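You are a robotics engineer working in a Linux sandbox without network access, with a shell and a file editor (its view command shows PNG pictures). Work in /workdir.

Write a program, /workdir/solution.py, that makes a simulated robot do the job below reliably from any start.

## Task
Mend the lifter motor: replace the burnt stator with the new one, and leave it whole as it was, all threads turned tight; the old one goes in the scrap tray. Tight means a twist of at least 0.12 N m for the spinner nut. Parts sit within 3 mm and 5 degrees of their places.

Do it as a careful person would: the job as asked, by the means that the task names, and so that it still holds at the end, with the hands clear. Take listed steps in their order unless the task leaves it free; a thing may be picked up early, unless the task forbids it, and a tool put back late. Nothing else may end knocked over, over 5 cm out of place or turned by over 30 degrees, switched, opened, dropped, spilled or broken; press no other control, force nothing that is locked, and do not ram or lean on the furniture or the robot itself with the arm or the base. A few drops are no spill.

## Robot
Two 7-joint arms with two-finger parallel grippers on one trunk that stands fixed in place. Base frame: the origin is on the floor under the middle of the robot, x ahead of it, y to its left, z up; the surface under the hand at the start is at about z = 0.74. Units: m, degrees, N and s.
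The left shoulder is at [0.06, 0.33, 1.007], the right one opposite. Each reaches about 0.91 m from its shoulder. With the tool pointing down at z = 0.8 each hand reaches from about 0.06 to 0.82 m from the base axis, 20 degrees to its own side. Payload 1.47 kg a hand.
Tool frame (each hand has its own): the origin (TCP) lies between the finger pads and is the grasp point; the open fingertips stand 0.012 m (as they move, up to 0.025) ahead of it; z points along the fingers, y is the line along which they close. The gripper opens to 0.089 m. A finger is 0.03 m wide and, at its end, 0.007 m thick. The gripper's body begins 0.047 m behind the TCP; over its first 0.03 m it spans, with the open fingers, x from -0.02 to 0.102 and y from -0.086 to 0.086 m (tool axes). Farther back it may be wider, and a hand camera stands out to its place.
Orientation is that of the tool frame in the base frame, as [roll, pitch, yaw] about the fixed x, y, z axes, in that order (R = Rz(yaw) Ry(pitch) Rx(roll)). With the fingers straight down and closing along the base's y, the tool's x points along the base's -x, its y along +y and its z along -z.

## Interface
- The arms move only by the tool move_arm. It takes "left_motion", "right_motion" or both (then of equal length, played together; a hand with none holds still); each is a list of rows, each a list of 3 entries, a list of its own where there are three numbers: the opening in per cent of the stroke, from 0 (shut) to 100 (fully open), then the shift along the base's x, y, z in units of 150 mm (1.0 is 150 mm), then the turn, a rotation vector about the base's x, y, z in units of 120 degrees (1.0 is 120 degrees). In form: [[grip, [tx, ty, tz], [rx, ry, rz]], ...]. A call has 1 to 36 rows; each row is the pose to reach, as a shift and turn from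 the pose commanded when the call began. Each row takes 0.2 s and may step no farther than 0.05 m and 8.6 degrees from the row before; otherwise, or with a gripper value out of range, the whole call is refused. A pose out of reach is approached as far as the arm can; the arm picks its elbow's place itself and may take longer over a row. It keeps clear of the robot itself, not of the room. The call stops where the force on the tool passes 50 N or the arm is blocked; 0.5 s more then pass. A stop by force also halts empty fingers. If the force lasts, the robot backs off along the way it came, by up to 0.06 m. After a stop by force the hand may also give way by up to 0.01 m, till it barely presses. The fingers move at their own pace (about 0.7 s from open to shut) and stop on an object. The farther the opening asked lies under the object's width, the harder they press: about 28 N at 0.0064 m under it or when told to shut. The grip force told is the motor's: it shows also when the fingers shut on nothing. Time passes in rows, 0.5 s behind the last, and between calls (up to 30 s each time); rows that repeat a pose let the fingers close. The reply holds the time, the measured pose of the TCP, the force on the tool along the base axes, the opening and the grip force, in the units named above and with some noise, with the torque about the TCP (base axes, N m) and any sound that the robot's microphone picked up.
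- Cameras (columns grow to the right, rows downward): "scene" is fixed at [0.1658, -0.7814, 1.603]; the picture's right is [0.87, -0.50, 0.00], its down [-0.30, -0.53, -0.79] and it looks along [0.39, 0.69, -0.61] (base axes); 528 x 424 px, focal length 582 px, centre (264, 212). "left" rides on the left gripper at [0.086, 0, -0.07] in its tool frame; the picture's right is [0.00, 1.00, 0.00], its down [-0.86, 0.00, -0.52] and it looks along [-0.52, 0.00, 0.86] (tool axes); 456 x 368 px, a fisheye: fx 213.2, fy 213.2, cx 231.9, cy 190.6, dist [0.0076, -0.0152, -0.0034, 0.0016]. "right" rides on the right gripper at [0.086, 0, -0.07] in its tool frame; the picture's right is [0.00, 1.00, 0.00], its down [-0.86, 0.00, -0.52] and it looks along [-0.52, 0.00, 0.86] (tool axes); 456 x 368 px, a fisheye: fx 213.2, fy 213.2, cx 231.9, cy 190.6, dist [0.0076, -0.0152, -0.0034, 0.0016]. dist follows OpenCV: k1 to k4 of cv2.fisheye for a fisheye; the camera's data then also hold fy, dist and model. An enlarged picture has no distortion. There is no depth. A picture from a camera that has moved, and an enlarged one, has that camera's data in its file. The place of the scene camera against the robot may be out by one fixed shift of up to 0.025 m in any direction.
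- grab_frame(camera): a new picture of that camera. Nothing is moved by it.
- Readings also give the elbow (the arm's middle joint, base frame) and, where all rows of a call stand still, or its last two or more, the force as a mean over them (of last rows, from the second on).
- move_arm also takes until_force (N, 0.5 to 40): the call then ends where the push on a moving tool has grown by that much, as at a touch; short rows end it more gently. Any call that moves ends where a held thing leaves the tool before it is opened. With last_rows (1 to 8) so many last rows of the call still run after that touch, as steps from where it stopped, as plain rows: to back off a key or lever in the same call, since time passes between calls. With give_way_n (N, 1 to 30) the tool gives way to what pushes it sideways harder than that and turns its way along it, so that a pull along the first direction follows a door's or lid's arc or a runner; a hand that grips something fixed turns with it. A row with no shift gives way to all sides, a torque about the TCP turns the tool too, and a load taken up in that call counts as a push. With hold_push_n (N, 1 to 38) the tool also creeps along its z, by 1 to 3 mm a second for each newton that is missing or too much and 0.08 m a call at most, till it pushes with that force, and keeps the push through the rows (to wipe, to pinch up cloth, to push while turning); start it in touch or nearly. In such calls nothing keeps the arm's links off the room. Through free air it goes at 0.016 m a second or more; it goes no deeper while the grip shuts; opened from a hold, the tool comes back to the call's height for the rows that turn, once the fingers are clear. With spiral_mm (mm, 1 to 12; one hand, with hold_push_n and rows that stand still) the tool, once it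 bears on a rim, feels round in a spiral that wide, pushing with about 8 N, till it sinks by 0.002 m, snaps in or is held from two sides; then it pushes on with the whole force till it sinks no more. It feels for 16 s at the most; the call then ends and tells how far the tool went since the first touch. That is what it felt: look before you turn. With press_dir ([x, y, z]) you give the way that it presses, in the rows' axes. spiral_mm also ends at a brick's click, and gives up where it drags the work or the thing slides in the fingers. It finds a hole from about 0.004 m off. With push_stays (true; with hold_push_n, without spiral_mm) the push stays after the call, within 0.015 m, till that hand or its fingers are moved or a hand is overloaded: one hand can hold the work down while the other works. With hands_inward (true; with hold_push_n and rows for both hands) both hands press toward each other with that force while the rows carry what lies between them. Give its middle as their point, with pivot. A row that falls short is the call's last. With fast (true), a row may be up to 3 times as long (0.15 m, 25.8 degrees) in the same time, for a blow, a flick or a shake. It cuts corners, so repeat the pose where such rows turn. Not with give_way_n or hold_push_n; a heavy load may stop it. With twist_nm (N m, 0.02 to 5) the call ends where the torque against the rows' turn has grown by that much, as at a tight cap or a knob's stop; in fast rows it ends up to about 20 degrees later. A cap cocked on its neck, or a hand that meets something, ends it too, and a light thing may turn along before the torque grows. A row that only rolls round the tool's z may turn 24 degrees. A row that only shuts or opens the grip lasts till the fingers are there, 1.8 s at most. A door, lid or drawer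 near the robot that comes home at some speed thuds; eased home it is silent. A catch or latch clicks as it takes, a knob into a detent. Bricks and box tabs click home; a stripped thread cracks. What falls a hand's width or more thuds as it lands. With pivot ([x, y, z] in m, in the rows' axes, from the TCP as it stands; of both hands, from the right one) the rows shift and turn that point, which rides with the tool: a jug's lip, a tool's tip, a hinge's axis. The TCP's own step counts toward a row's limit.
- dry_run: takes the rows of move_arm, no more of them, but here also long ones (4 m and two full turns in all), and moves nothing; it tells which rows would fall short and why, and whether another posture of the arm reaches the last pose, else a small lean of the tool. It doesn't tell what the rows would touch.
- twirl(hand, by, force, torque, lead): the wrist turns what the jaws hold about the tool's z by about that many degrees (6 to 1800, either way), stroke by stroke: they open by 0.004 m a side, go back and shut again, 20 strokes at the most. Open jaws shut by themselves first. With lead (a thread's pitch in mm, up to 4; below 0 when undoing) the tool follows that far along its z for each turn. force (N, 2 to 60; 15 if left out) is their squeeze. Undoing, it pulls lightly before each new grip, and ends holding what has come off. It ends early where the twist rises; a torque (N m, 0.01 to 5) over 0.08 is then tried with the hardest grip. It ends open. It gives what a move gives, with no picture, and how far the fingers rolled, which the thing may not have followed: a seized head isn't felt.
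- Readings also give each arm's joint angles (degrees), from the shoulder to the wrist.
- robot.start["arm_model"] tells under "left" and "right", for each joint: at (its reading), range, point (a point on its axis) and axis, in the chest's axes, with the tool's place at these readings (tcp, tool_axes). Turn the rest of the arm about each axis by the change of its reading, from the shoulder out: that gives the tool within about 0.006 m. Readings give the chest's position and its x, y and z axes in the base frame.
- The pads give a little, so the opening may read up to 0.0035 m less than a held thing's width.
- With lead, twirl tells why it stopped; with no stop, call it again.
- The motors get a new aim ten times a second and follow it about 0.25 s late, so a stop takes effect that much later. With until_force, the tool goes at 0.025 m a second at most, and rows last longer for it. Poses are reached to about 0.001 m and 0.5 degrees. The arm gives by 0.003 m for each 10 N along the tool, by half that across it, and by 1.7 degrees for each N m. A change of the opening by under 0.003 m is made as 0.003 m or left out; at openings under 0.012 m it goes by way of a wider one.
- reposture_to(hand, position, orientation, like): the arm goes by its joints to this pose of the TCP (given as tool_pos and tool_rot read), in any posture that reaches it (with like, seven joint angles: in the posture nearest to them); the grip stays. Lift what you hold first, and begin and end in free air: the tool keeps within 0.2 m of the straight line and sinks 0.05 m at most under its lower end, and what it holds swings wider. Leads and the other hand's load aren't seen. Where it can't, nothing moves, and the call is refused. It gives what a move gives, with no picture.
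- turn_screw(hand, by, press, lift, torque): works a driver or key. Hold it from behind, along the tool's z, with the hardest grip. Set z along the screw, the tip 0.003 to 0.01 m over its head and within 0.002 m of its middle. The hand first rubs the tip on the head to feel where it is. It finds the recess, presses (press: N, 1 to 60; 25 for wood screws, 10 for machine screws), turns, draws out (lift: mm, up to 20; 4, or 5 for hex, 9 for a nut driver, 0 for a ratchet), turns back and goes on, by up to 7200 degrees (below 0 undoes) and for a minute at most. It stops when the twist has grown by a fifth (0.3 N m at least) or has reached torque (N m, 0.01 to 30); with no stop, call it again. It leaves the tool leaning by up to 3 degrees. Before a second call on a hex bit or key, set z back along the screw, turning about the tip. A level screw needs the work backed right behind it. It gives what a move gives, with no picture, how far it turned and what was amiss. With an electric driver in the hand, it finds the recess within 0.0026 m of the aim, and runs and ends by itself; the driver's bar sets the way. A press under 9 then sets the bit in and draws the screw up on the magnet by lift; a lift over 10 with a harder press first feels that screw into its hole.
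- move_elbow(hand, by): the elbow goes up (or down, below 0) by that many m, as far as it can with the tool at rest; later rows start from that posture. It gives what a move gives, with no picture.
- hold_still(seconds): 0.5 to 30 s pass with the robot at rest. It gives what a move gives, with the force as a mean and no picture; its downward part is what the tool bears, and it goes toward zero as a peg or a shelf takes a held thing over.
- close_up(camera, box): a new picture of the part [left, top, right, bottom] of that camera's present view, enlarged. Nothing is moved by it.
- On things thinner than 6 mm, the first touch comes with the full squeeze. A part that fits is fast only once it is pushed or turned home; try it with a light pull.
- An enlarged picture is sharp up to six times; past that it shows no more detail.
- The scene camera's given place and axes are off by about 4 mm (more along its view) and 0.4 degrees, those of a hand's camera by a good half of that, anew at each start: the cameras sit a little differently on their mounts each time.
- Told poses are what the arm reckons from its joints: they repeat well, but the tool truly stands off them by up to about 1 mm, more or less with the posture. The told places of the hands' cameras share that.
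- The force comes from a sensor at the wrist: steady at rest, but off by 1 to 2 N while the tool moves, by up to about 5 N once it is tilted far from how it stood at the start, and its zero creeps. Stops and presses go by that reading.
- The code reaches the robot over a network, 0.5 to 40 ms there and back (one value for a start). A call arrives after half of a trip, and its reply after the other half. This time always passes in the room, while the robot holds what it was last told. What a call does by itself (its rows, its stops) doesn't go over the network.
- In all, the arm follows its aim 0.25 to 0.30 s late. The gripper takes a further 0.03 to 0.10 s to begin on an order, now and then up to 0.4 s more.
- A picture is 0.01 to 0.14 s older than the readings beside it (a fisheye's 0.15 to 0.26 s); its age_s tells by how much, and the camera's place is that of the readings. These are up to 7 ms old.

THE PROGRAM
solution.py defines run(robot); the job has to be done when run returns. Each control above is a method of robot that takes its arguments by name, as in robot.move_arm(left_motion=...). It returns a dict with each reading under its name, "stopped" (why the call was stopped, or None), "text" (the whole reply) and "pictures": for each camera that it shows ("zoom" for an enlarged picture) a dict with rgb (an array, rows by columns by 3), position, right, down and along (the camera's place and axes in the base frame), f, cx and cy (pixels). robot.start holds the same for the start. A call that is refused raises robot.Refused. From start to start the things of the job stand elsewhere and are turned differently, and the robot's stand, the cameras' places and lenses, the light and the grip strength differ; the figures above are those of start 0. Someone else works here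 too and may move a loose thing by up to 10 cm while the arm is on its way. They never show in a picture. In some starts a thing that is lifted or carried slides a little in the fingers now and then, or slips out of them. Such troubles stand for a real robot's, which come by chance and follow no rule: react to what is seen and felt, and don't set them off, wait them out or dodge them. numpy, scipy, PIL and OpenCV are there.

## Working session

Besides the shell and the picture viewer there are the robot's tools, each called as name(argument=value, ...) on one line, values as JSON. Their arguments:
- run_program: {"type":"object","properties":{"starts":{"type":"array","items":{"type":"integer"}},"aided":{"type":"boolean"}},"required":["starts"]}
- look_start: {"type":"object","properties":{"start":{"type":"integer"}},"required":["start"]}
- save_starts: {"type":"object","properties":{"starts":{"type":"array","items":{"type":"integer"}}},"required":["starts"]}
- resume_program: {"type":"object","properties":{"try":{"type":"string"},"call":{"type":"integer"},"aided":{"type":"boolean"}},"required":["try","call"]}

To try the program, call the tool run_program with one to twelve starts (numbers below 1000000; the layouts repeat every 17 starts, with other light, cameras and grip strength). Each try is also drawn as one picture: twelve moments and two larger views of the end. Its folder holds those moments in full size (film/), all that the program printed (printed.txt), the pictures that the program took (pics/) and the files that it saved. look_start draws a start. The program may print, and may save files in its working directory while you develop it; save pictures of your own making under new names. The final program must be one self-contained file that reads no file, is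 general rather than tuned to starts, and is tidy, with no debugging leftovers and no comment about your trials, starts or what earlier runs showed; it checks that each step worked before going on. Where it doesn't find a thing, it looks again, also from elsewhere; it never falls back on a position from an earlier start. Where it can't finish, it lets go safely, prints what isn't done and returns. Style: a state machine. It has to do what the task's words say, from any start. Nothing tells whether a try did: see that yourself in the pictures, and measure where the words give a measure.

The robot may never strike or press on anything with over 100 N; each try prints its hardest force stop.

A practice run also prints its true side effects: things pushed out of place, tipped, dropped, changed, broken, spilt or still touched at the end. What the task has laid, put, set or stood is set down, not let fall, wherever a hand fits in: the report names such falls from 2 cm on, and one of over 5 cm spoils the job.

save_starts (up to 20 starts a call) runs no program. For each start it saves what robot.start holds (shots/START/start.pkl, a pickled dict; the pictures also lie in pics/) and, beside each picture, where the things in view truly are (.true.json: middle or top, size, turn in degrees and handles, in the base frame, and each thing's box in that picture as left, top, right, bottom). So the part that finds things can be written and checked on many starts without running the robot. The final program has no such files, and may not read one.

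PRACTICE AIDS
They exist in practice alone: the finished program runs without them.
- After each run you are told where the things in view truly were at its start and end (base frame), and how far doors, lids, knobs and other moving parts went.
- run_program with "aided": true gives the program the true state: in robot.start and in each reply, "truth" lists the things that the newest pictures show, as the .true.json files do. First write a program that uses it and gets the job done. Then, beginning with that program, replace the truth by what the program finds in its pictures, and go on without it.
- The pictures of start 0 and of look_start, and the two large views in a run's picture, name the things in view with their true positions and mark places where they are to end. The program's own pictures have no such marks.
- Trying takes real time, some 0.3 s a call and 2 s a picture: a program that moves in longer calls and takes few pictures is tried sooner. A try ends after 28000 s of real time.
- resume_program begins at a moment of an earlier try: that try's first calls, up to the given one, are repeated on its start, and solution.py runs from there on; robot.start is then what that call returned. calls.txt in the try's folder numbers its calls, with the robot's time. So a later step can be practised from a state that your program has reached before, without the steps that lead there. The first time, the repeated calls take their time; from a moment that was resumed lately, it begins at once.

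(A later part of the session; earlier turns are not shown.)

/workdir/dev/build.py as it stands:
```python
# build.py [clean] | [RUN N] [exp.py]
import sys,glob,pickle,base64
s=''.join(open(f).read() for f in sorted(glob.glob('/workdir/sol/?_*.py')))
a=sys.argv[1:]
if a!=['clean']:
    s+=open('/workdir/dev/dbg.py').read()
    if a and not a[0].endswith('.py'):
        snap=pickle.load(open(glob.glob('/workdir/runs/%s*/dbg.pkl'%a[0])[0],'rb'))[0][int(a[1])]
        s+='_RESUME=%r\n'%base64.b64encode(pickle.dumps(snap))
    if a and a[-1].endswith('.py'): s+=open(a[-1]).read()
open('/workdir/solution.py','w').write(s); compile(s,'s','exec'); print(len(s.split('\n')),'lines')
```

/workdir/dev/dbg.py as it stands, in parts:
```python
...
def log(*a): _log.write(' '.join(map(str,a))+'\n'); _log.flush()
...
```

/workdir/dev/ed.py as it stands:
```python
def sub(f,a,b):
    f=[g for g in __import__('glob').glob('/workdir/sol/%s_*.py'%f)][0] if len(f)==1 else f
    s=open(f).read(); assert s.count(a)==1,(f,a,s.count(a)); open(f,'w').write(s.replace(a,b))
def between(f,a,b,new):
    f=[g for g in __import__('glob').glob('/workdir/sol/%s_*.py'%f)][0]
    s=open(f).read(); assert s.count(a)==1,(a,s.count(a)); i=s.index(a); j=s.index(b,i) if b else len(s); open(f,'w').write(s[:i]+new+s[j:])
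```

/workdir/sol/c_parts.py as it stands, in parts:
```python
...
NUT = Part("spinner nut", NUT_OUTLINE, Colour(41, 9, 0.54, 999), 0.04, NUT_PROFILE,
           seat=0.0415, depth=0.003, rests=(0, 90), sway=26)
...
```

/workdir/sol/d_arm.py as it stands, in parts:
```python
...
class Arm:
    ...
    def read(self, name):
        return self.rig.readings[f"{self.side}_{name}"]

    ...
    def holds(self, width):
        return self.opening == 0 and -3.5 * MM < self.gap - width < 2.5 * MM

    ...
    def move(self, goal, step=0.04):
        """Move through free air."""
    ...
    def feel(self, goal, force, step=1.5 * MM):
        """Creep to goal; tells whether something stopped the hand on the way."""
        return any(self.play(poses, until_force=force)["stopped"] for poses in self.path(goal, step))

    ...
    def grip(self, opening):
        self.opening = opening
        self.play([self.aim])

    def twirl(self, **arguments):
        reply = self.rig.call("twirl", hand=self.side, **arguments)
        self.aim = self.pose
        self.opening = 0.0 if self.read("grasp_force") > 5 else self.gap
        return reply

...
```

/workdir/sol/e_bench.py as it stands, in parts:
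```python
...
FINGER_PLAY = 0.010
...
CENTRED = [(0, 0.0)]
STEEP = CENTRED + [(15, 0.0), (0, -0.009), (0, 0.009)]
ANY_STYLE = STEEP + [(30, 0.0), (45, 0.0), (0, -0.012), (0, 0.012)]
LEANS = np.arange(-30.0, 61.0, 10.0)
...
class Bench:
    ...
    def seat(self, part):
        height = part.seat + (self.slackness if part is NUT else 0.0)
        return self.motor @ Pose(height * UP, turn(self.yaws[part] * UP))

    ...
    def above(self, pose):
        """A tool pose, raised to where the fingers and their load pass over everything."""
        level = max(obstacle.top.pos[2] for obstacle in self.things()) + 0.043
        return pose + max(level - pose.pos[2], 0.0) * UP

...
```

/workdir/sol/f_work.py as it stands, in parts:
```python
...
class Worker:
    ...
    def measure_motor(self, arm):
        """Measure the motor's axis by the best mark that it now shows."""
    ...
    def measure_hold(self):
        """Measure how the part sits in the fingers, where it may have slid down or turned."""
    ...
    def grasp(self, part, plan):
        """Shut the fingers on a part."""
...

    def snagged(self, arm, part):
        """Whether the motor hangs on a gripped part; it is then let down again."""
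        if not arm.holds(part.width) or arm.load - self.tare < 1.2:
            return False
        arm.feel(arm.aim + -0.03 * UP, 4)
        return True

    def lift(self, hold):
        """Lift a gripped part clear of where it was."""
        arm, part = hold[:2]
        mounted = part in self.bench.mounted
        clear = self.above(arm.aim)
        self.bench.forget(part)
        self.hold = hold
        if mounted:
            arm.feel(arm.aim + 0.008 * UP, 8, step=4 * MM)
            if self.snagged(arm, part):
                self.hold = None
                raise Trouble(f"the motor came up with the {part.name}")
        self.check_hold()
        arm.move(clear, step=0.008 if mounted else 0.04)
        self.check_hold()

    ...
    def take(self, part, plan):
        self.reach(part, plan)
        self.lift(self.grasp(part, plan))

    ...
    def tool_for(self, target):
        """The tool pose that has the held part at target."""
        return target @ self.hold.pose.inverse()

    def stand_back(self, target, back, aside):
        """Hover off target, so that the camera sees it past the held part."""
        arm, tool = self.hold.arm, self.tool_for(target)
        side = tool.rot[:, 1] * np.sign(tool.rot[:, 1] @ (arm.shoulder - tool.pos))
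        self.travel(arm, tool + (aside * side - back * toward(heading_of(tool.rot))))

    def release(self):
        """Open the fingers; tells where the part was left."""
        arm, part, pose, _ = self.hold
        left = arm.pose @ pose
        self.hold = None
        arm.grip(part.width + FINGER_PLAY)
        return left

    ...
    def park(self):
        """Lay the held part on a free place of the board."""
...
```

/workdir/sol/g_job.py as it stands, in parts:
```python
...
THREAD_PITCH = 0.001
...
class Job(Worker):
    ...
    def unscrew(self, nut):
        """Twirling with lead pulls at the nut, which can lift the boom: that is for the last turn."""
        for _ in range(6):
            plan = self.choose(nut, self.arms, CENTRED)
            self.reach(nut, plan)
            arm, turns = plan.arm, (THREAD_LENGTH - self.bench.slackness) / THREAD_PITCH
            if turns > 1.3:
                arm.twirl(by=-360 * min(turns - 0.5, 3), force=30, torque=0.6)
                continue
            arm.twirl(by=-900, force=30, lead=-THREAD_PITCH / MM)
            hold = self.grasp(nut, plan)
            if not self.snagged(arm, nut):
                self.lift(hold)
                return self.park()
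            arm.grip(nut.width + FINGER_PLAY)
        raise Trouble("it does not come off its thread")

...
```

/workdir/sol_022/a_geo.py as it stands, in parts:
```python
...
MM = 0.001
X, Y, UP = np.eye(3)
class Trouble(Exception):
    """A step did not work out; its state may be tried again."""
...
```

```bash
cd /workdir; cat > /tmp/e.py <<'E'
exec(open('dev/ed.py').read())
between('g','''            arm.twirl(by=-900, force=30, lead=-THREAD_PITCH / MM)''','''        raise Trouble("it does not come off its thread")''','''            if turns < 0.3:  # a nut that merely sits on its thread clings to it, so it is run on first
                arm.twirl(by=540, force=30, lead=THREAD_PITCH / MM)
            reply = arm.twirl(by=-900, force=30, lead=-THREAD_PITCH / MM)
            if "come off" in (reply["stopped"] or ""):
                self.lift(self.grasp(nut, plan))
                return self.park()
''')
sub('e','''STEEP = CENTRED + [(15, 0.0), (0, -0.009), (0, 0.009)]
ANY_STYLE = STEEP + [(30, 0.0), (45, 0.0), (0, -0.012), (0, 0.012)]''','''ANY_STYLE = CENTRED + [(15, 0.0), (30, 0.0), (45, 0.0), (0, -0.009), (0, 0.009), (0, -0.012), (0, 0.012)]''')
between('f','''    def snagged(self, arm, part):''','''    def lift(self, hold):''','')
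sub('f','''            if self.snagged(arm, part):
                self.hold = None
''','''            if arm.holds(part.width) and arm.load - self.tare > 1.2:
                arm.feel(arm.aim + -0.03 * UP, 4)
                self.hold = None
''')
E
python /tmp/e.py; cat > dev/exp_nut.py <<'E'
def _EXPERIMENT(j):
    j.unscrew(NUT)
E
python dev/build.py 029_start113 62 dev/exp_nut.py
```

```text
1793 lines
```

resume_program(try="029_start113", call=62, aided=true)

```text
start 113: the program ran to its end; ended at 307 s after 10 calls; force stops 0; side effects: mt nut is still touched; picture: runs/033_start113/film.png
truly, at the start (base frame, m): new stator middle [0.715, 0.163, 0.761], turned -23.0 degrees; lifter propeller middle [0.64, 0.18, 0.808], turned -90.0 degrees; propeller washer middle [0.64, 0.18, 0.816], turned -90.0 degrees; motor bell middle [0.64, 0.18, 0.804], turned -90.0 degrees; spinner nut middle [0.64, 0.18, 0.832], turned -90.0 degrees; scrap tray top [0.677, -0.037, 0.756], turned 179.0 degrees; motor boom middle [0.64, 0.246, 0.774], turned -90.0 degrees; motor repair board middle [0.64, 0.18, 0.755], turned -90.0 degrees; scrap tray middle [0.677, -0.04, 0.763], turned 179.0 degrees
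truly, at the end (base frame, m): new stator middle [0.715, 0.163, 0.761], turned -23.0 degrees; lifter propeller middle [0.64, 0.18, 0.808], turned -90.0 degrees; propeller washer middle [0.64, 0.18, 0.816], turned -90.0 degrees; motor bell middle [0.64, 0.18, 0.804], turned -90.0 degrees; spinner nut middle [0.64, 0.18, 0.837], turned -147.0 degrees; burnt stator middle [0.64, 0.18, 0.785], turned -90.0 degrees; scrap tray top [0.677, -0.039, 0.755], turned 180.0 degrees; motor repair board middle [0.64, 0.18, 0.755], turned -90.0 degrees; motor boom middle [0.64, 0.246, 0.775], turned -90.0 degrees; scrap tray middle [0.677, -0.041, 0.763], turned 180.0 degrees; orange crew t-shirt middle [0.398, -0.4, 0.77], its own corners (two of the hem, then the upper outer ends) [[0.321, -0.379, 0.742], [0.387, -0.429, 0.745], [0.386, -0.486, 0.741], [0.343, -0.311, 0.741]], the middle of its top edge [0.497, -0.425, 0.749], 18% lying open; motor repair leaflet middle [0.896, 0.202, 0.873], turned -93.0 degrees
Traceback (most recent call last):
  File "solution.py", line 1785, in run
    try: _EXPERIMENT(j) if _EXPERIMENT else j.run()
         ~~~~~~~~~~~^^^
  File "solution.py", line 1792, in _EXPERIMENT
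    j.unscrew(NUT)
    ~~~~~~~~~^^^^^
  File "solution.py", line 1540, in unscrew
    self.lift(self.grasp(nut, plan))
    ~~~~~~~~~^^^^^^^^^^^^^^^^^^^^^^^
  File "solution.py", line 1296, in lift
    raise Trouble(f"the motor came up with the {part.name}")
<run_path>.Trouble: the motor came up with the spinner nut
```

```bash
cd /workdir; cut -c1-260 runs/033_start113/log.txt | grep -v "move<travel"
```

```text
  PLAN spinner nut (0.0, 'left', 'head', -15, 'lean', 0, 'off', 0, 'turn', 0.0)
  65 FIT measure_motor bell 0.39 [0.6395 0.1806 0.7806] tilt 0.1 yaw -0.1 moved [-0.1  0.  -0.2] err [-0.6  0.6 -0.4] true tilt 0 yaw -90.0
  66 SEAT spinner nut True mounted 0.93 rise 6.4 yaw -0.0 true [0.825, 0.85]
  67 feel<reach<unscrew L 20 [0.6399, 0.1806, 0.8532] [180.0, 0.1, -14.9] J7 -11.5 E1.22 F [0.05, -0.2, -0.29] g 0.0297 {'until_force': 4}  
  68 twirl<unscrew<_EXPERIMENT L 0 [0.6397, 0.1801, 0.8522] [179.7, 0.3, -15.6] J7 -4.6 E1.23 F [0.07, -0.26, -0.13] g 0.0308 {'by': 540, 'force': 30, 'lead': 1.0}  ['fingers rolled: 540.0', 'strokes: 5']
  69 twirl<unscrew<_EXPERIMENT L 0 [0.64, 0.1809, 0.8575] [-179.8, -0.1, 164.3] J7 164.0 E1.22 F [0.2, -0.3, -2.0] g 0.0197 {'by': -900, 'force': 30, 'lead': -1.0} STOP it has come off its thread and is still held ['fingers rolled: -360.0', 'strokes: 3']
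  70 grip<grasp<unscrew L 4 [0.64, 0.1809, 0.8573] [-179.8, -0.1, 164.3] J7 164.0 E1.22 F [0.28, -0.37, -1.93] g 0.0197   
  71 feel<lift<unscrew L 6 [0.6398, 0.181, 0.8658] [-179.8, -0.1, 164.3] J7 164.3 E1.22 F [0.17, -0.26, -2.02] g 0.0197 {'until_force': 8}  
  72 feel<lift<unscrew L 24 [0.6404, 0.1802, 0.8527] [-179.9, 0.0, 164.3] J7 164.0 E1.22 F [0.4, -0.5, -0.1] g 0.0197 {'until_force': 4} STOP stopped in row 13 (left hand): the force on the tool changed 
PRINT Traceback (most recent call last):
  File "solution.py", line 1785, in run
    try: _EXPERIMENT(j) if _EXPERIMENT else j.run()
         ~~~~~~~~~~~^^^
  File "solution.py", line 1792, in _EXPERIMENT
    j.unscrew(NUT)
    ~~~~~~~~~^^^^^
  File "solution.py", line 1540, in unscrew
    self.lift(self.grasp(nut, plan))
    ~~~~~~~~~^^^^^^^^^^^^^^^^^^^^^^^
  File "solution.py", line 1296, in lift
    raise Trouble(f"the motor came up with the {part.name}")
<run_path>.Trouble: the motor came up with the spinner nut

END 72 307.0
```

```bash
cd /workdir; cat > /tmp/e.py <<'E'
exec(open('dev/ed.py').read())
sub('g','''            if "come off" in (reply["stopped"] or ""):
                self.lift(self.grasp(nut, plan))
                return self.park()
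''','''            if "come off" in (reply["stopped"] or ""):
                hold = self.grasp(nut, plan)
                if not self.snagged(arm, nut):
                    self.lift(hold)
                    return self.park()
                arm.grip(nut.width + FINGER_PLAY)
''')
sub('f','''    def lift(self, hold):''','''    def snagged(self, arm, part):
        """Whether the motor hangs on a gripped part; it is then let down again."""
        if not arm.holds(part.width) or arm.load - self.tare < 1.2:
            return False
        arm.feel(arm.aim + -0.03 * UP, 4)
        return True

    def lift(self, hold):''')
sub('f','''            if arm.holds(part.width) and arm.load - self.tare > 1.2:
                arm.feel(arm.aim + -0.03 * UP, 4)
                self.hold = None
''','''            if self.snagged(arm, part):
                self.hold = None
''')
E
python /tmp/e.py; cat > dev/exp_nut.py <<'E'
def _EXPERIMENT(j):
    bench=j.bench
    for k in range(4):
        j.unscrew(NUT); log('RESULT ok')
        bench.slackness=0.006
        plan=bench.plan(NUT,j.arms,CENTRED,bench.seat(NUT),15); j.take(NUT,plan); arm=plan.arm; bench.yaws[NUT]+=plan.turn
        j.stand_back(bench.seat(NUT),0.02,0.04); j.measure_motor(arm); j.measure_hold()
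        arm.move(j.above(j.tool_for(bench.seat(NUT)))); arm.move(j.tool_for(bench.seat(NUT))+0.03*UP); j.release(); bench.mounted.append(NUT)
E
python dev/build.py 029_start113 62 dev/exp_nut.py
```

```text
1808 lines
```

resume_program(try="029_start113", call=62, aided=true)

```text
start 113: the program ran to its end; ended at 735 s after 130 calls; force stops 0; side effects: none; picture: runs/034_start113/film.png
truly, at the start (base frame, m): new stator middle [0.715, 0.163, 0.761], turned -23.0 degrees; lifter propeller middle [0.64, 0.18, 0.808], turned -90.0 degrees; propeller washer middle [0.64, 0.18, 0.816], turned -90.0 degrees; motor bell middle [0.64, 0.18, 0.804], turned -90.0 degrees; spinner nut middle [0.64, 0.18, 0.832], turned -90.0 degrees; scrap tray top [0.677, -0.037, 0.756], turned 179.0 degrees; motor boom middle [0.64, 0.246, 0.774], turned -90.0 degrees; motor repair board middle [0.64, 0.18, 0.755], turned -90.0 degrees; scrap tray middle [0.677, -0.04, 0.763], turned 179.0 degrees
truly, at the end (base frame, m): new stator middle [0.715, 0.163, 0.761], turned -23.0 degrees; lifter propeller middle [0.639, 0.181, 0.808], turned -90.0 degrees; propeller washer middle [0.639, 0.181, 0.816], turned -90.0 degrees; motor bell middle [0.64, 0.181, 0.804], turned -90.0 degrees; spinner nut middle [0.64, 0.181, 0.838], turned 152.0 degrees; burnt stator middle [0.64, 0.18, 0.785], turned -90.0 degrees; scrap tray top [0.677, -0.04, 0.755], turned -180.0 degrees; motor boom middle [0.64, 0.246, 0.774], turned -90.0 degrees; motor repair board middle [0.64, 0.18, 0.755], turned -90.0 degrees; orange crew t-shirt middle [0.398, -0.4, 0.77], its own corners (two of the hem, then the upper outer ends) [[0.321, -0.379, 0.742], [0.387, -0.429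, 0.745], [0.386, -0.486, 0.741], [0.343, -0.311, 0.741]], the middle of its top edge [0.497, -0.425, 0.749], 18% lying open; motor repair leaflet middle [0.896, 0.202, 0.873], turned -93.0 degrees; scrap tray middle [0.677, -0.042, 0.762], turned -180.0 degrees
```

```bash
cd /workdir; grep -E "SEAT|twirl|RESULT|snagged|PRINT" runs/034_start113/log.txt | sed -e 's/\[0.6[0-9]*, 0.1[0-9]*,//; s/J7.*F \[/[/' | cut -c1-230
```

```text
  66 SEAT spinner nut True mounted 0.93 rise 6.4 yaw -0.0 true [0.825, 0.85]
  68 twirl<unscrew<_EXPERIMENT L 0  0.8522] [179.7, 0.3, -15.6] [0.07, -0.26, -0.13] g 0.0308 {'by': 540, 'force': 30, 'lead': 1.0}  ['fingers rolled: 540.0', 'strokes: 5']
  69 twirl<unscrew<_EXPERIMENT L 0  0.8575] [-179.8, -0.1, 164.3] [0.2, -0.3, -2.0] g 0.0197 {'by': -900, 'force': 30, 'lead': -1.0} STOP it has come off its thread and is still held ['fingers rolled: -360.0', 'strokes: 3']
  71 feel<snagged<unscrew L 24  0.8529] [-179.9, 0.0, 164.3] [0.4, -0.4, -0.2] g 0.0197 {'until_force': 4} STOP stopped in row 7 (left hand): the force on the tool changed  
  77 SEAT spinner nut True mounted 0.95 rise 5.6 yaw -0.0 true [0.825, 0.85]
  80 twirl<unscrew<_EXPERIMENT L 0  0.8595] [-179.8, 0.2, 165.3] [0.3, -0.3, -0.4] g 0.0197 {'by': -900, 'force': 30, 'lead': -1.0} STOP it has come off its thread and is still held ['fingers rolled: -360.0', 'strokes: 3']
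RESULT ok
  106 SEAT spinner nut True mounted 0.94 rise 5.9 yaw 120.0 true [0.825, 0.85]
  109 twirl<unscrew<_EXPERIMENT L 0  0.8521] [179.7, 0.3, 164.8] [0.36, -0.01, -0.12] g 0.0297 {'by': 540, 'force': 30, 'lead': 1.0}  ['fingers rolled: 540.0', 'strokes: 4']
  110 twirl<unscrew<_EXPERIMENT L 0  0.8597] [-179.9, -0.1, 114.9] [0.5, -0.2, -0.4] g 0.0197 {'by': -900, 'force': 30, 'lead': -1.0} STOP it has come off its thread and is still held ['fingers rolled: -670.0', 'strokes: 4']
RESULT ok
  135 SEAT spinner nut True mounted 0.97 rise 6.1 yaw -120.0 true [0.825, 0.85]
  138 twirl<unscrew<_EXPERIMENT L 0  0.8526] [-180.0, 0.3, 165.1] [0.57, -0.37, -0.37] g 0.0308 {'by': 540, 'force': 30, 'lead': 1.0}  ['fingers rolled: 540.0', 'strokes: 4']
  139 twirl<unscrew<_EXPERIMENT L 0  0.8608] [-179.8, -0.1, 114.9] [0.7, -0.2, -0.5] g 0.0197 {'by': -900, 'force': 30, 'lead': -1.0} STOP it has come off its thread and is still held ['fingers rolled: -670.0', 'strokes: 4']
RESULT ok
  166 SEAT spinner nut True mounted 0.98 rise 6.1 yaw -0.0 true [0.825, 0.85]
  169 twirl<unscrew<_EXPERIMENT L 0  0.8521] [179.4, 0.3, 165.2] [0.89, -0.06, -0.35] g 0.0308 {'by': 540, 'force': 30, 'lead': 1.0}  ['fingers rolled: 540.0', 'strokes: 4']
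  170 twirl<unscrew<_EXPERIMENT L 0  0.8594] [180.0, -0.1, 115.1] [0.8, -0.1, -0.3] g 0.0197 {'by': -900, 'force': 30, 'lead': -1.0} STOP it has come off its thread and is still held ['fingers rolled: -670.0', 'strokes: 4']
RESULT ok
```

```bash
cd /workdir; python dev/build.py
```

```text
1799 lines
```

run_program(starts=[200,201,202,203,204,205,206,207,208,209,210,211], aided=true)

```text
start 200: the program ran to its end; ended at 772 s after 280 calls; force stops 0; side effects: none; picture: runs/035_start200/film.png
truly, at the start (base frame, m): new stator middle [0.682, -0.141, 0.755], turned 50.0 degrees; lifter propeller middle [0.69, 0.08, 0.808], turned -90.0 degrees; propeller washer middle [0.69, 0.08, 0.816], turned -90.0 degrees; motor bell middle [0.69, 0.08, 0.804], turned -90.0 degrees; spinner nut middle [0.69, 0.08, 0.832], turned -90.0 degrees; scrap tray top [0.769, -0.013, 0.758], turned 41.0 degrees; orange crew t-shirt middle [0.449, -0.5, 0.77], its own corners (two of the hem, then the upper outer ends) [[0.371, -0.479, 0.742], [0.437, -0.529, 0.745], [0.436, -0.586, 0.741], [0.393, -0.411, 0.741]], the middle of its top edge [0.547, -0.525, 0.749], 18% lying open; scrap tray middle [0.769, -0.013, 0.766], turned 41.0 degrees; motor repair board middle [0.69, 0.08, 0.755], turned -90.0 degrees
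truly, at the end (base frame, m): new stator middle [0.69, 0.08, 0.785], turned -180.0 degrees; lifter propeller middle [0.69, 0.08, 0.808], turned -90.0 degrees; propeller washer middle [0.691, 0.08, 0.816], turned -82.0 degrees; motor bell middle [0.69, 0.08, 0.804], turned -91.0 degrees; spinner nut middle [0.69, 0.08, 0.832], turned -77.0 degrees; burnt stator middle [0.769, -0.013, 0.765], turned -109.0 degrees; scrap tray top [0.769, -0.013, 0.758], turned 41.0 degrees; orange crew t-shirt middle [0.449, -0.5, 0.77], its own corners (two of the hem, then the upper outer ends) [[0.371, -0.479, 0.742], [0.437, -0.529, 0.745], [0.436, -0.586, 0.741], [0.393, -0.411, 0.741]], the middle of its top edge [0.547, -0.525, 0.749], 18% lying open; motor boom middle [0.69, 0.145, 0.774], turned -90.0 degrees; motor repair board middle [0.69, 0.08, 0.755], turned -90.0 degrees; video plug middle [0.503, 0.708, 0.746], turned 90.0 degrees
The motor is mended, and the burnt stator lies in the scrap tray.

start 201: the program ran to its end; ended at 766 s after 288 calls; force stops 0; side effects: none; picture: runs/035_start201/film.png
truly, at the start (base frame, m): new stator middle [0.777, 0.205, 0.761], turned -26.0 degrees; lifter propeller middle [0.69, 0.18, 0.808], turned -90.0 degrees; propeller washer middle [0.69, 0.18, 0.816], turned -90.0 degrees; motor bell middle [0.69, 0.18, 0.804], turned -90.0 degrees; spinner nut middle [0.69, 0.18, 0.832], turned -90.0 degrees; scrap tray top [0.703, 0.013, 0.758], turned 84.0 degrees; scrap tray middle [0.703, 0.013, 0.766], turned 84.0 degrees; orange crew t-shirt middle [0.448, -0.4, 0.77], its own corners (two of the hem, then the upper outer ends) [[0.371, -0.379, 0.742], [0.437, -0.429, 0.745], [0.436, -0.486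, 0.741], [0.393, -0.311, 0.741]], the middle of its top edge [0.547, -0.425, 0.749], 18% lying open
truly, at the end (base frame, m): new stator middle [0.691, 0.18, 0.785], turned -27.0 degrees; lifter propeller middle [0.691, 0.18, 0.808], turned -89.0 degrees; propeller washer middle [0.691, 0.18, 0.816], turned -83.0 degrees; motor bell middle [0.69, 0.18, 0.804], turned 150.0 degrees; spinner nut middle [0.69, 0.18, 0.832], turned -23.0 degrees; burnt stator middle [0.704, 0.014, 0.765], turned -81.0 degrees; scrap tray top [0.703, 0.013, 0.758], turned 84.0 degrees; orange crew t-shirt middle [0.448, -0.4, 0.77], its own corners (two of the hem, then the upper outer ends) [[0.371, -0.379, 0.742], [0.437, -0.429, 0.745], [0.436, -0.486, 0.741], [0.393, -0.311, 0.741]], the middle of its top edge [0.547, -0.425, 0.749], 18% lying open; motor boom middle [0.69, 0.246, 0.774], turned -90.0 degrees; motor repair board middle [0.691, 0.18, 0.755], turned -90.0 degrees
Setback while trying to lay the burnt stator in the scrap tray: the left arm stopped in row 6 (left hand): the held thing left the tool; the commanded pose is now the measured one.
The motor is mended, and the burnt stator lies in the scrap tray.

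start 202: the program ran to its end; ended at 753 s after 274 calls; force stops 0; side effects: none; picture: runs/035_start202/film.png
truly, at the start (base frame, m): new stator middle [0.596, -0.008, 0.761], turned -161.0 degrees; lifter propeller middle [0.64, 0.08, 0.808], turned -90.0 degrees; propeller washer middle [0.64, 0.08, 0.816], turned -90.0 degrees; motor bell middle [0.64, 0.08, 0.804], turned -90.0 degrees; spinner nut middle [0.64, 0.08, 0.832], turned -90.0 degrees; scrap tray top [0.598, -0.117, 0.758], turned 8.0 degrees; scrap tray middle [0.598, -0.117, 0.766], turned 8.0 degrees; motor boom middle [0.64, 0.145, 0.774], turned -90.0 degrees; motor repair board middle [0.64, 0.08, 0.755], turned -90.0 degrees
truly, at the end (base frame, m): new stator middle [0.64, 0.08, 0.785], turned -122.0 degrees; lifter propeller middle [0.641, 0.08, 0.808], turned -93.0 degrees; propeller washer middle [0.641, 0.08, 0.816], turned -96.0 degrees; motor bell middle [0.64, 0.08, 0.804], turned -90.0 degrees; spinner nut middle [0.64, 0.08, 0.832], turned -20.0 degrees; burnt stator middle [0.598, -0.117, 0.765], turned -142.0 degrees; scrap tray top [0.598, -0.117, 0.758], turned 8.0 degrees; orange crew t-shirt middle [0.398, -0.5, 0.77], its own corners (two of the hem, then the upper outer ends) [[0.321, -0.479, 0.742], [0.387, -0.529, 0.745], [0.386, -0.586, 0.741], [0.343, -0.411, 0.741]], the middle of its top edge [0.497, -0.525, 0.749], 18% lying open; motor boom middle [0.64, 0.145, 0.774], turned -90.0 degrees; scrap tray middle [0.598, -0.117, 0.766], turned 8.0 degrees; motor repair board middle [0.64, 0.08, 0.755], turned -90.0 degrees; video plug middle [0.454, 0.708, 0.746], turned 90.0 degrees
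The motor is mended, and the burnt stator lies in the scrap tray.

start 203: the program ran to its end; ended at 752 s after 278 calls; force stops 0; side effects: none; picture: runs/035_start203/film.png
truly, at the start (base frame, m): new stator middle [0.641, 0.005, 0.761], turned -170.0 degrees; lifter propeller middle [0.64, 0.13, 0.808], turned -90.0 degrees; propeller washer middle [0.64, 0.13, 0.816], turned -90.0 degrees; motor bell middle [0.64, 0.13, 0.804], turned -90.0 degrees; spinner nut middle [0.64, 0.13, 0.832], turned -90.0 degrees; scrap tray top [0.734, -0.065, 0.758], turned -19.0 degrees; motor boom middle [0.64, 0.196, 0.774], turned -90.0 degrees; motor repair board middle [0.64, 0.13, 0.755], turned -90.0 degrees; scrap tray middle [0.734, -0.065, 0.766], turned -19.0 degrees
truly, at the end (base frame, m): new stator middle [0.64, 0.13, 0.785], turned -178.0 degrees; lifter propeller middle [0.64, 0.13, 0.808], turned -89.0 degrees; propeller washer middle [0.64, 0.13, 0.816], turned -76.0 degrees; motor bell middle [0.64, 0.13, 0.804], turned -89.0 degrees; spinner nut middle [0.64, 0.13, 0.832], turned 67.0 degrees; burnt stator middle [0.735, -0.064, 0.765], turned -49.0 degrees; scrap tray top [0.734, -0.065, 0.758], turned -19.0 degrees; orange crew t-shirt middle [0.399, -0.45, 0.77], its own corners (two of the hem, then the upper outer ends) [[0.321, -0.429, 0.742], [0.387, -0.479, 0.745], [0.386, -0.536, 0.741], [0.343, -0.361, 0.741]], the middle of its top edge [0.497, -0.475, 0.749], 18% lying open; motor boom middle [0.64, 0.196, 0.774], turned -90.0 degrees; motor repair board middle [0.64, 0.13, 0.755], turned -90.0 degrees
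The motor is mended, and the burnt stator lies in the scrap tray.

start 204: the program ran to its end; ended at 787 s after 284 calls; force stops 0; side effects: none; picture: runs/035_start204/film.png
truly, at the start (base frame, m): new stator middle [0.596, -0.175, 0.761], turned 148.0 degrees; lifter propeller middle [0.64, 0.03, 0.808], turned -90.0 degrees; propeller washer middle [0.64, 0.03, 0.816], turned -90.0 degrees; motor bell middle [0.64, 0.03, 0.804], turned -90.0 degrees; spinner nut middle [0.64, 0.03, 0.832], turned -90.0 degrees; scrap tray top [0.704, -0.086, 0.758], turned 122.0 degrees; scrap tray middle [0.704, -0.086, 0.766], turned 122.0 degrees; motor repair board middle [0.64, 0.03, 0.755], turned -90.0 degrees; motor boom middle [0.64, 0.096, 0.774], turned -90.0 degrees; orange crew t-shirt middle [0.399, -0.55, 0.77], its own corners (two of the hem, then the upper outer ends) [[0.321, -0.529, 0.742], [0.387, -0.579, 0.745], [0.386, -0.636, 0.741], [0.343, -0.461, 0.741]], the middle of its top edge [0.497, -0.575, 0.749], 18% lying open
truly, at the end (base frame, m): new stator middle [0.64, 0.029, 0.785], turned -180.0 degrees; lifter propeller middle [0.64, 0.03, 0.808], turned -89.0 degrees; propeller washer middle [0.64, 0.029, 0.816], turned -98.0 degrees; motor bell middle [0.64, 0.03, 0.804], turned -90.0 degrees; spinner nut middle [0.64, 0.03, 0.832], turned 14.0 degrees; burnt stator middle [0.705, -0.085, 0.765], turned -87.0 degrees; scrap tray top [0.704, -0.086, 0.758], turned 122.0 degrees; orange crew t-shirt middle [0.399, -0.55, 0.77], its own corners (two of the hem, then the upper outer ends) [[0.321, -0.529, 0.742], [0.387, -0.579, 0.745], [0.386, -0.636, 0.741], [0.343, -0.461, 0.741]], the middle of its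 top edge [0.497, -0.575, 0.749], 18% lying open; motor boom middle [0.64, 0.095, 0.774], turned -90.0 degrees; video plug middle [0.453, 0.658, 0.746], turned 90.0 degrees; scrap tray middle [0.704, -0.086, 0.766], turned 122.0 degrees; motor repair board middle [0.64, 0.03, 0.755], turned -90.0 degrees
The motor is mended, and the burnt stator lies in the scrap tray.

start 205: the program ran to its end; ended at 864 s after 340 calls; force stops 0; side effects: none; picture: runs/035_start205/film.png
truly, at the start (base frame, m): new stator middle [0.708, 0.103, 0.761], turned 44.0 degrees; lifter propeller middle [0.74, 0.18, 0.808], turned -90.0 degrees; propeller washer middle [0.74, 0.18, 0.816], turned -90.0 degrees; motor bell middle [0.74, 0.18, 0.804], turned -90.0 degrees; spinner nut middle [0.74, 0.18, 0.832], turned -90.0 degrees; scrap tray top [0.751, -0.054, 0.754], turned -57.0 degrees
truly, at the end (base frame, m): new stator middle [0.741, 0.18, 0.785], turned 30.0 degrees; lifter propeller middle [0.74, 0.181, 0.808], turned -91.0 degrees; propeller washer middle [0.74, 0.18, 0.816], turned -82.0 degrees; motor bell middle [0.74, 0.18, 0.804], turned -90.0 degrees; spinner nut middle [0.74, 0.18, 0.832], turned -17.0 degrees; burnt stator middle [0.751, -0.058, 0.76], turned -88.0 degrees; scrap tray top [0.751, -0.056, 0.754], turned -58.0 degrees; orange crew t-shirt middle [0.498, -0.4, 0.77], its own corners (two of the hem, then the upper outer ends) [[0.421, -0.379, 0.742], [0.487, -0.429, 0.745], [0.486, -0.486, 0.741], [0.443, -0.311, 0.741]], the middle of its top edge [0.597, -0.425, 0.749], 18% lying open; motor boom middle [0.74, 0.246, 0.774], turned -90.0 degrees; motor repair board middle [0.74, 0.18, 0.755], turned -90.0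 degrees
The motor is mended, and the burnt stator lies in the scrap tray.

start 206: the program ran to its end; ended at 831 s after 279 calls; force stops 0; side effects: none; picture: runs/035_start206/film.png
truly, at the start (base frame, m): new stator middle [0.689, -0.028, 0.761], turned -99.0 degrees; lifter propeller middle [0.69, 0.08, 0.808], turned -90.0 degrees; propeller washer middle [0.69, 0.08, 0.816], turned -90.0 degrees; motor bell middle [0.69, 0.08, 0.804], turned -90.0 degrees; spinner nut middle [0.69, 0.08, 0.832], turned -90.0 degrees; scrap tray top [0.784, 0.0, 0.758], turned -147.0 degrees; motor boom middle [0.69, 0.146, 0.774], turned -90.0 degrees; motor repair board middle [0.69, 0.08, 0.755], turned -90.0 degrees; orange crew t-shirt middle [0.449, -0.5, 0.77], its own corners (two of the hem, then the upper outer ends) [[0.371, -0.479, 0.742], [0.437, -0.529, 0.745], [0.436, -0.586, 0.741], [0.393, -0.411, 0.741]], the middle of its top edge [0.547, -0.525, 0.749], 18% lying open
truly, at the end (base frame, m): new stator middle [0.691, 0.08, 0.785], turned -120.0 degrees; lifter propeller middle [0.691, 0.08, 0.808], turned -88.0 degrees; propeller washer middle [0.691, 0.08, 0.816], turned -83.0 degrees; motor bell middle [0.69, 0.08, 0.804], turned -90.0 degrees; spinner nut middle [0.69, 0.08, 0.832], turned 43.0 degrees; burnt stator middle [0.785, -0.001, 0.765], turned -117.0 degrees; scrap tray top [0.784, 0.0, 0.758], turned -147.0 degrees; orange crew t-shirt middle [0.449, -0.5, 0.77], its own corners (two of the hem, then the upper outer ends) [[0.371, -0.479, 0.742], [0.437, -0.529, 0.745], [0.436, -0.586, 0.741], [0.393, -0.411, 0.741]], the middle of its top edge [0.547, -0.525, 0.749], 18% lying open; motor boom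 middle [0.69, 0.146, 0.774], turned -90.0 degrees; motor repair board middle [0.69, 0.08, 0.755], turned -90.0 degrees; video plug middle [0.503, 0.708, 0.746], turned 90.0 degrees
The motor is mended, and the burnt stator lies in the scrap tray.

start 207: the program ran to its end; ended at 1008 s after 440 calls; force stops 0; side effects: none; picture: runs/035_start207/film.png
truly, at the start (base frame, m): new stator middle [0.682, -0.035, 0.761], turned -144.0 degrees; lifter propeller middle [0.69, 0.08, 0.808], turned -90.0 degrees; propeller washer middle [0.69, 0.08, 0.816], turned -90.0 degrees; motor bell middle [0.69, 0.08, 0.804], turned -90.0 degrees; spinner nut middle [0.69, 0.08, 0.832], turned -90.0 degrees; scrap tray top [0.773, -0.114, 0.758], turned 12.0 degrees; motor boom middle [0.69, 0.146, 0.774], turned -90.0 degrees; motor repair board middle [0.69, 0.08, 0.755], turned -90.0 degrees; orange crew t-shirt middle [0.449, -0.5, 0.77], its own corners (two of the hem, then the upper outer ends) [[0.371, -0.479, 0.742], [0.437, -0.529, 0.745], [0.436, -0.586, 0.741], [0.393, -0.411, 0.741]], the middle of its top edge [0.547, -0.525, 0.749], 18% lying open
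truly, at the end (base frame, m): lifter propeller middle [0.691, 0.08, 0.808], turned -88.0 degrees; propeller washer middle [0.69, 0.08, 0.816], turned -82.0 degrees; motor bell middle [0.69, 0.08, 0.804], turned -89.0 degrees; spinner nut middle [0.69, 0.08, 0.832], turned -37.0 degrees; burnt stator middle [0.774, -0.113, 0.765], turned -40.0 degrees; scrap tray top [0.773, -0.114, 0.758], turned 12.0 degrees; orange crew t-shirt middle [0.449, -0.5, 0.77], its own corners (two of the hem, then the upper outer ends) [[0.371, -0.479, 0.742], [0.437, -0.529, 0.745], [0.436, -0.586, 0.741], [0.393, -0.411, 0.741]], the middle of its top edge [0.547, -0.525, 0.749], 18% lying open; motor boom middle [0.69, 0.146, 0.774], turned -90.0 degrees; motor repair board middle [0.69, 0.08, 0.755], turned -90.0 degrees; video plug middle [0.503, 0.708, 0.746], turned 90.0 degrees
Setback while trying to lay the burnt stator in the scrap tray: the right arm stopped in row 6 (right hand): the held thing left the tool; the commanded pose is now the measured one.
The motor is mended, and the burnt stator lies in the scrap tray.

start 208: the program ran to its end; ended at 806 s after 305 calls; force stops 0; side effects: none; picture: runs/035_start208/film.png
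truly, at the start (base frame, m): new stator middle [0.72, -0.189, 0.756], turned 40.0 degrees; lifter propeller middle [0.64, 0.03, 0.808], turned -90.0 degrees; propeller washer middle [0.64, 0.03, 0.816], turned -90.0 degrees; motor bell middle [0.64, 0.03, 0.804], turned -90.0 degrees; spinner nut middle [0.64, 0.03, 0.832], turned -90.0 degrees; burnt stator middle [0.64, 0.03, 0.785], turned -90.0 degrees; scrap tray top [0.735, -0.081, 0.758], turned -5.0 degrees; motor boom middle [0.64, 0.096, 0.774], turned -90.0 degrees; motor repair board middle [0.64, 0.03, 0.755], turned -90.0 degrees; orange crew t-shirt middle [0.399, -0.55, 0.77], its own corners (two of the hem, then the upper outer ends) [[0.321, -0.529, 0.742], [0.387, -0.579, 0.745], [0.386, -0.636, 0.741], [0.343, -0.461, 0.741]], the middle of its top edge [0.497, -0.575, 0.749], 18% lying open; scrap tray middle [0.735, -0.081, 0.766], turned -5.0 degrees
truly, at the end (base frame, m): new stator middle [0.64, 0.03, 0.785], turned 151.0 degrees; lifter propeller middle [0.64, 0.03, 0.808], turned -90.0 degrees; propeller washer middle [0.64, 0.03, 0.816], turned -96.0 degrees; motor bell middle [0.64, 0.03, 0.804], turned -90.0 degrees; spinner nut middle [0.64, 0.03, 0.832], turned -122.0 degrees; burnt stator middle [0.735, -0.081, 0.765], turned -35.0 degrees; scrap tray top [0.735, -0.081, 0.758], turned -5.0 degrees; orange crew t-shirt middle [0.399, -0.55, 0.77], its own corners (two of the hem, then the upper outer ends) [[0.321, -0.529, 0.742], [0.387, -0.579, 0.745], [0.386, -0.636, 0.741], [0.343, -0.461, 0.741]], the middle of its top edge [0.497, -0.575, 0.749], 18% lying open; motor boom middle [0.64, 0.095, 0.774], turned -90.0 degrees; video plug middle [0.453, 0.658, 0.746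], turned 90.0 degrees; motor repair board middle [0.64, 0.03, 0.755], turned -90.0 degrees; scrap tray middle [0.735, -0.081, 0.766], turned -5.0 degrees
The motor is mended, and the burnt stator lies in the scrap tray.

start 209: the program ran to its end; ended at 1196 s after 575 calls; force stops 0; side effects: none; picture: runs/035_start209/film.png
truly, at the start (base frame, m): new stator middle [0.776, 0.071, 0.761], turned 101.0 degrees; lifter propeller middle [0.69, 0.08, 0.808], turned -90.0 degrees; propeller washer middle [0.69, 0.08, 0.816], turned -90.0 degrees; motor bell middle [0.69, 0.08, 0.804], turned -90.0 degrees; spinner nut middle [0.69, 0.08, 0.832], turned -90.0 degrees; scrap tray top [0.727, -0.155, 0.753], turned -16.0 degrees; motor boom middle [0.69, 0.146, 0.774], turned -90.0 degrees; orange crew t-shirt middle [0.449, -0.5, 0.77], its own corners (two of the hem, then the upper outer ends) [[0.371, -0.479, 0.742], [0.437, -0.529, 0.745], [0.436, -0.586, 0.741], [0.393, -0.411, 0.741]], the middle of its top edge [0.547, -0.525, 0.749], 18% lying open; scrap tray middle [0.727, -0.156, 0.761], turned -16.0 degrees; motor repair board middle [0.69, 0.08, 0.755], turned -90.0 degrees
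truly, at the end (base frame, m): new stator middle [0.69, 0.08, 0.785], turned 90.0 degrees; lifter propeller middle [0.69, 0.079, 0.808], turned -88.0 degrees; propeller washer middle [0.69, 0.08, 0.816], turned -75.0 degrees; motor bell middle [0.69, 0.08, 0.804], turned -91.0 degrees; spinner nut middle [0.69, 0.08, 0.832], turned -138.0 degrees; burnt stator middle [0.728, -0.159, 0.76], turned -45.0 degrees; scrap tray top [0.727, -0.157, 0.753], turned -15.0 degrees; orange crew t-shirt middle [0.449, -0.5, 0.77], its own corners (two of the hem, then the upper outer ends) [[0.371, -0.479, 0.742], [0.437, -0.529, 0.745], [0.436, -0.586, 0.741], [0.393, -0.411, 0.741]], the middle of its top edge [0.547, -0.525, 0.749], 18% lying open; motor boom middle [0.69, 0.145, 0.774], turned -90.0 degrees; scrap tray middle [0.727, -0.158, 0.761], turned -15.0 degrees; motor repair board middle [0.69, 0.08, 0.755], turned -90.0 degrees; video plug middle [0.503, 0.708, 0.746], turned 90.0 degrees
Setback while trying to find the scrap tray: the scrap tray is nowhere to be seen.
Setback while trying to find the scrap tray: the scrap tray is nowhere to be seen.
Setback while trying to find the scrap tray: the scrap tray is nowhere to be seen.
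The motor is mended, and the burnt stator lies in the scrap tray.

start 210: the program ran to its end; ended at 814 s after 278 calls; force stops 0; side effects: none; picture: runs/035_start210/film.png
truly, at the start (base frame, m): new stator middle [0.723, 0.141, 0.761], turned 149.0 degrees; lifter propeller middle [0.64, 0.13, 0.808], turned -90.0 degrees; propeller washer middle [0.64, 0.13, 0.816], turned -90.0 degrees; motor bell middle [0.64, 0.13, 0.804], turned -90.0 degrees; spinner nut middle [0.64, 0.13, 0.832], turned -90.0 degrees; scrap tray top [0.67, -0.109, 0.753], turned 133.0 degrees; motor boom middle [0.64, 0.196, 0.774], turned -90.0 degrees; motor repair board middle [0.64, 0.13, 0.755], turned -90.0 degrees; scrap tray middle [0.67, -0.11, 0.761], turned 133.0 degrees
truly, at the end (base frame, m): new stator middle [0.641, 0.131, 0.785], turned 121.0 degrees; lifter propeller middle [0.641, 0.131, 0.808], turned -89.0 degrees; propeller washer middle [0.64, 0.131, 0.816], turned -98.0 degrees; motor bell middle [0.64, 0.131, 0.804], turned -90.0 degrees; spinner nut middle [0.64, 0.131, 0.832], turned -31.0 degrees; burnt stator middle [0.671, -0.112, 0.76], turned -79.0 degrees; scrap tray top [0.67, -0.111, 0.753], turned 133.0 degrees; orange crew t-shirt middle [0.399, -0.45, 0.77], its own corners (two of the hem, then the upper outer ends) [[0.321, -0.429, 0.742], [0.387, -0.479, 0.745], [0.386, -0.536, 0.741], [0.343, -0.361, 0.741]], the middle of its top edge [0.497, -0.475, 0.749], 18% lying open; motor boom middle [0.64, 0.196, 0.774], turned -90.0 degrees; motor repair board middle [0.64, 0.131, 0.755], turned -90.0 degrees; scrap tray middle [0.67, -0.112, 0.761], turned 133.0 degrees
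The motor is mended, and the burnt stator lies in the scrap tray.

start 211: the program ran to its end; ended at 743 s after 274 calls; force stops 0; side effects: none; picture: runs/035_start211/film.png
truly, at the start (base frame, m): new stator middle [0.745, -0.095, 0.761], turned -43.0 degrees; lifter propeller middle [0.69, 0.08, 0.808], turned -90.0 degrees; propeller washer middle [0.69, 0.08, 0.816], turned -90.0 degrees; motor bell middle [0.69, 0.08, 0.804], turned -90.0 degrees; spinner nut middle [0.69, 0.08, 0.832], turned -90.0 degrees; scrap tray top [0.784, 0.05, 0.758], turned 30.0 degrees; motor repair board middle [0.69, 0.08, 0.755], turned -90.0 degrees; motor boom middle [0.69, 0.145, 0.774], turned -90.0 degrees; scrap tray middle [0.784, 0.05, 0.766], turned 30.0 degrees
truly, at the end (base frame, m): new stator middle [0.69, 0.08, 0.785], turned -31.0 degrees; lifter propeller middle [0.691, 0.079, 0.808], turned -89.0 degrees; propeller washer middle [0.691, 0.079, 0.816], turned -84.0 degrees; motor bell middle [0.69, 0.079, 0.804], turned -90.0 degrees; spinner nut middle [0.69, 0.079, 0.832], turned -119.0 degrees; burnt stator middle [0.785, 0.049, 0.765], turned -119.0 degrees; scrap tray top [0.784, 0.05, 0.758], turned 30.0 degrees; orange crew t-shirt middle [0.448, -0.5, 0.77], its own corners (two of the hem, then the upper outer ends) [[0.371, -0.479, 0.742], [0.437, -0.529, 0.745], [0.436, -0.586, 0.741], [0.393, -0.411, 0.741]], the middle of its top edge [0.547, -0.525, 0.749], 18% lying open; motor boom middle [0.69, 0.145, 0.774], turned -90.0 degrees; motor repair board middle [0.69, 0.08, 0.755], turned -90.0 degrees; video plug middle [0.504, 0.708, 0.746], turned 90.0 degrees
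The motor is mended, and the burnt stator lies in the scrap tray.
```

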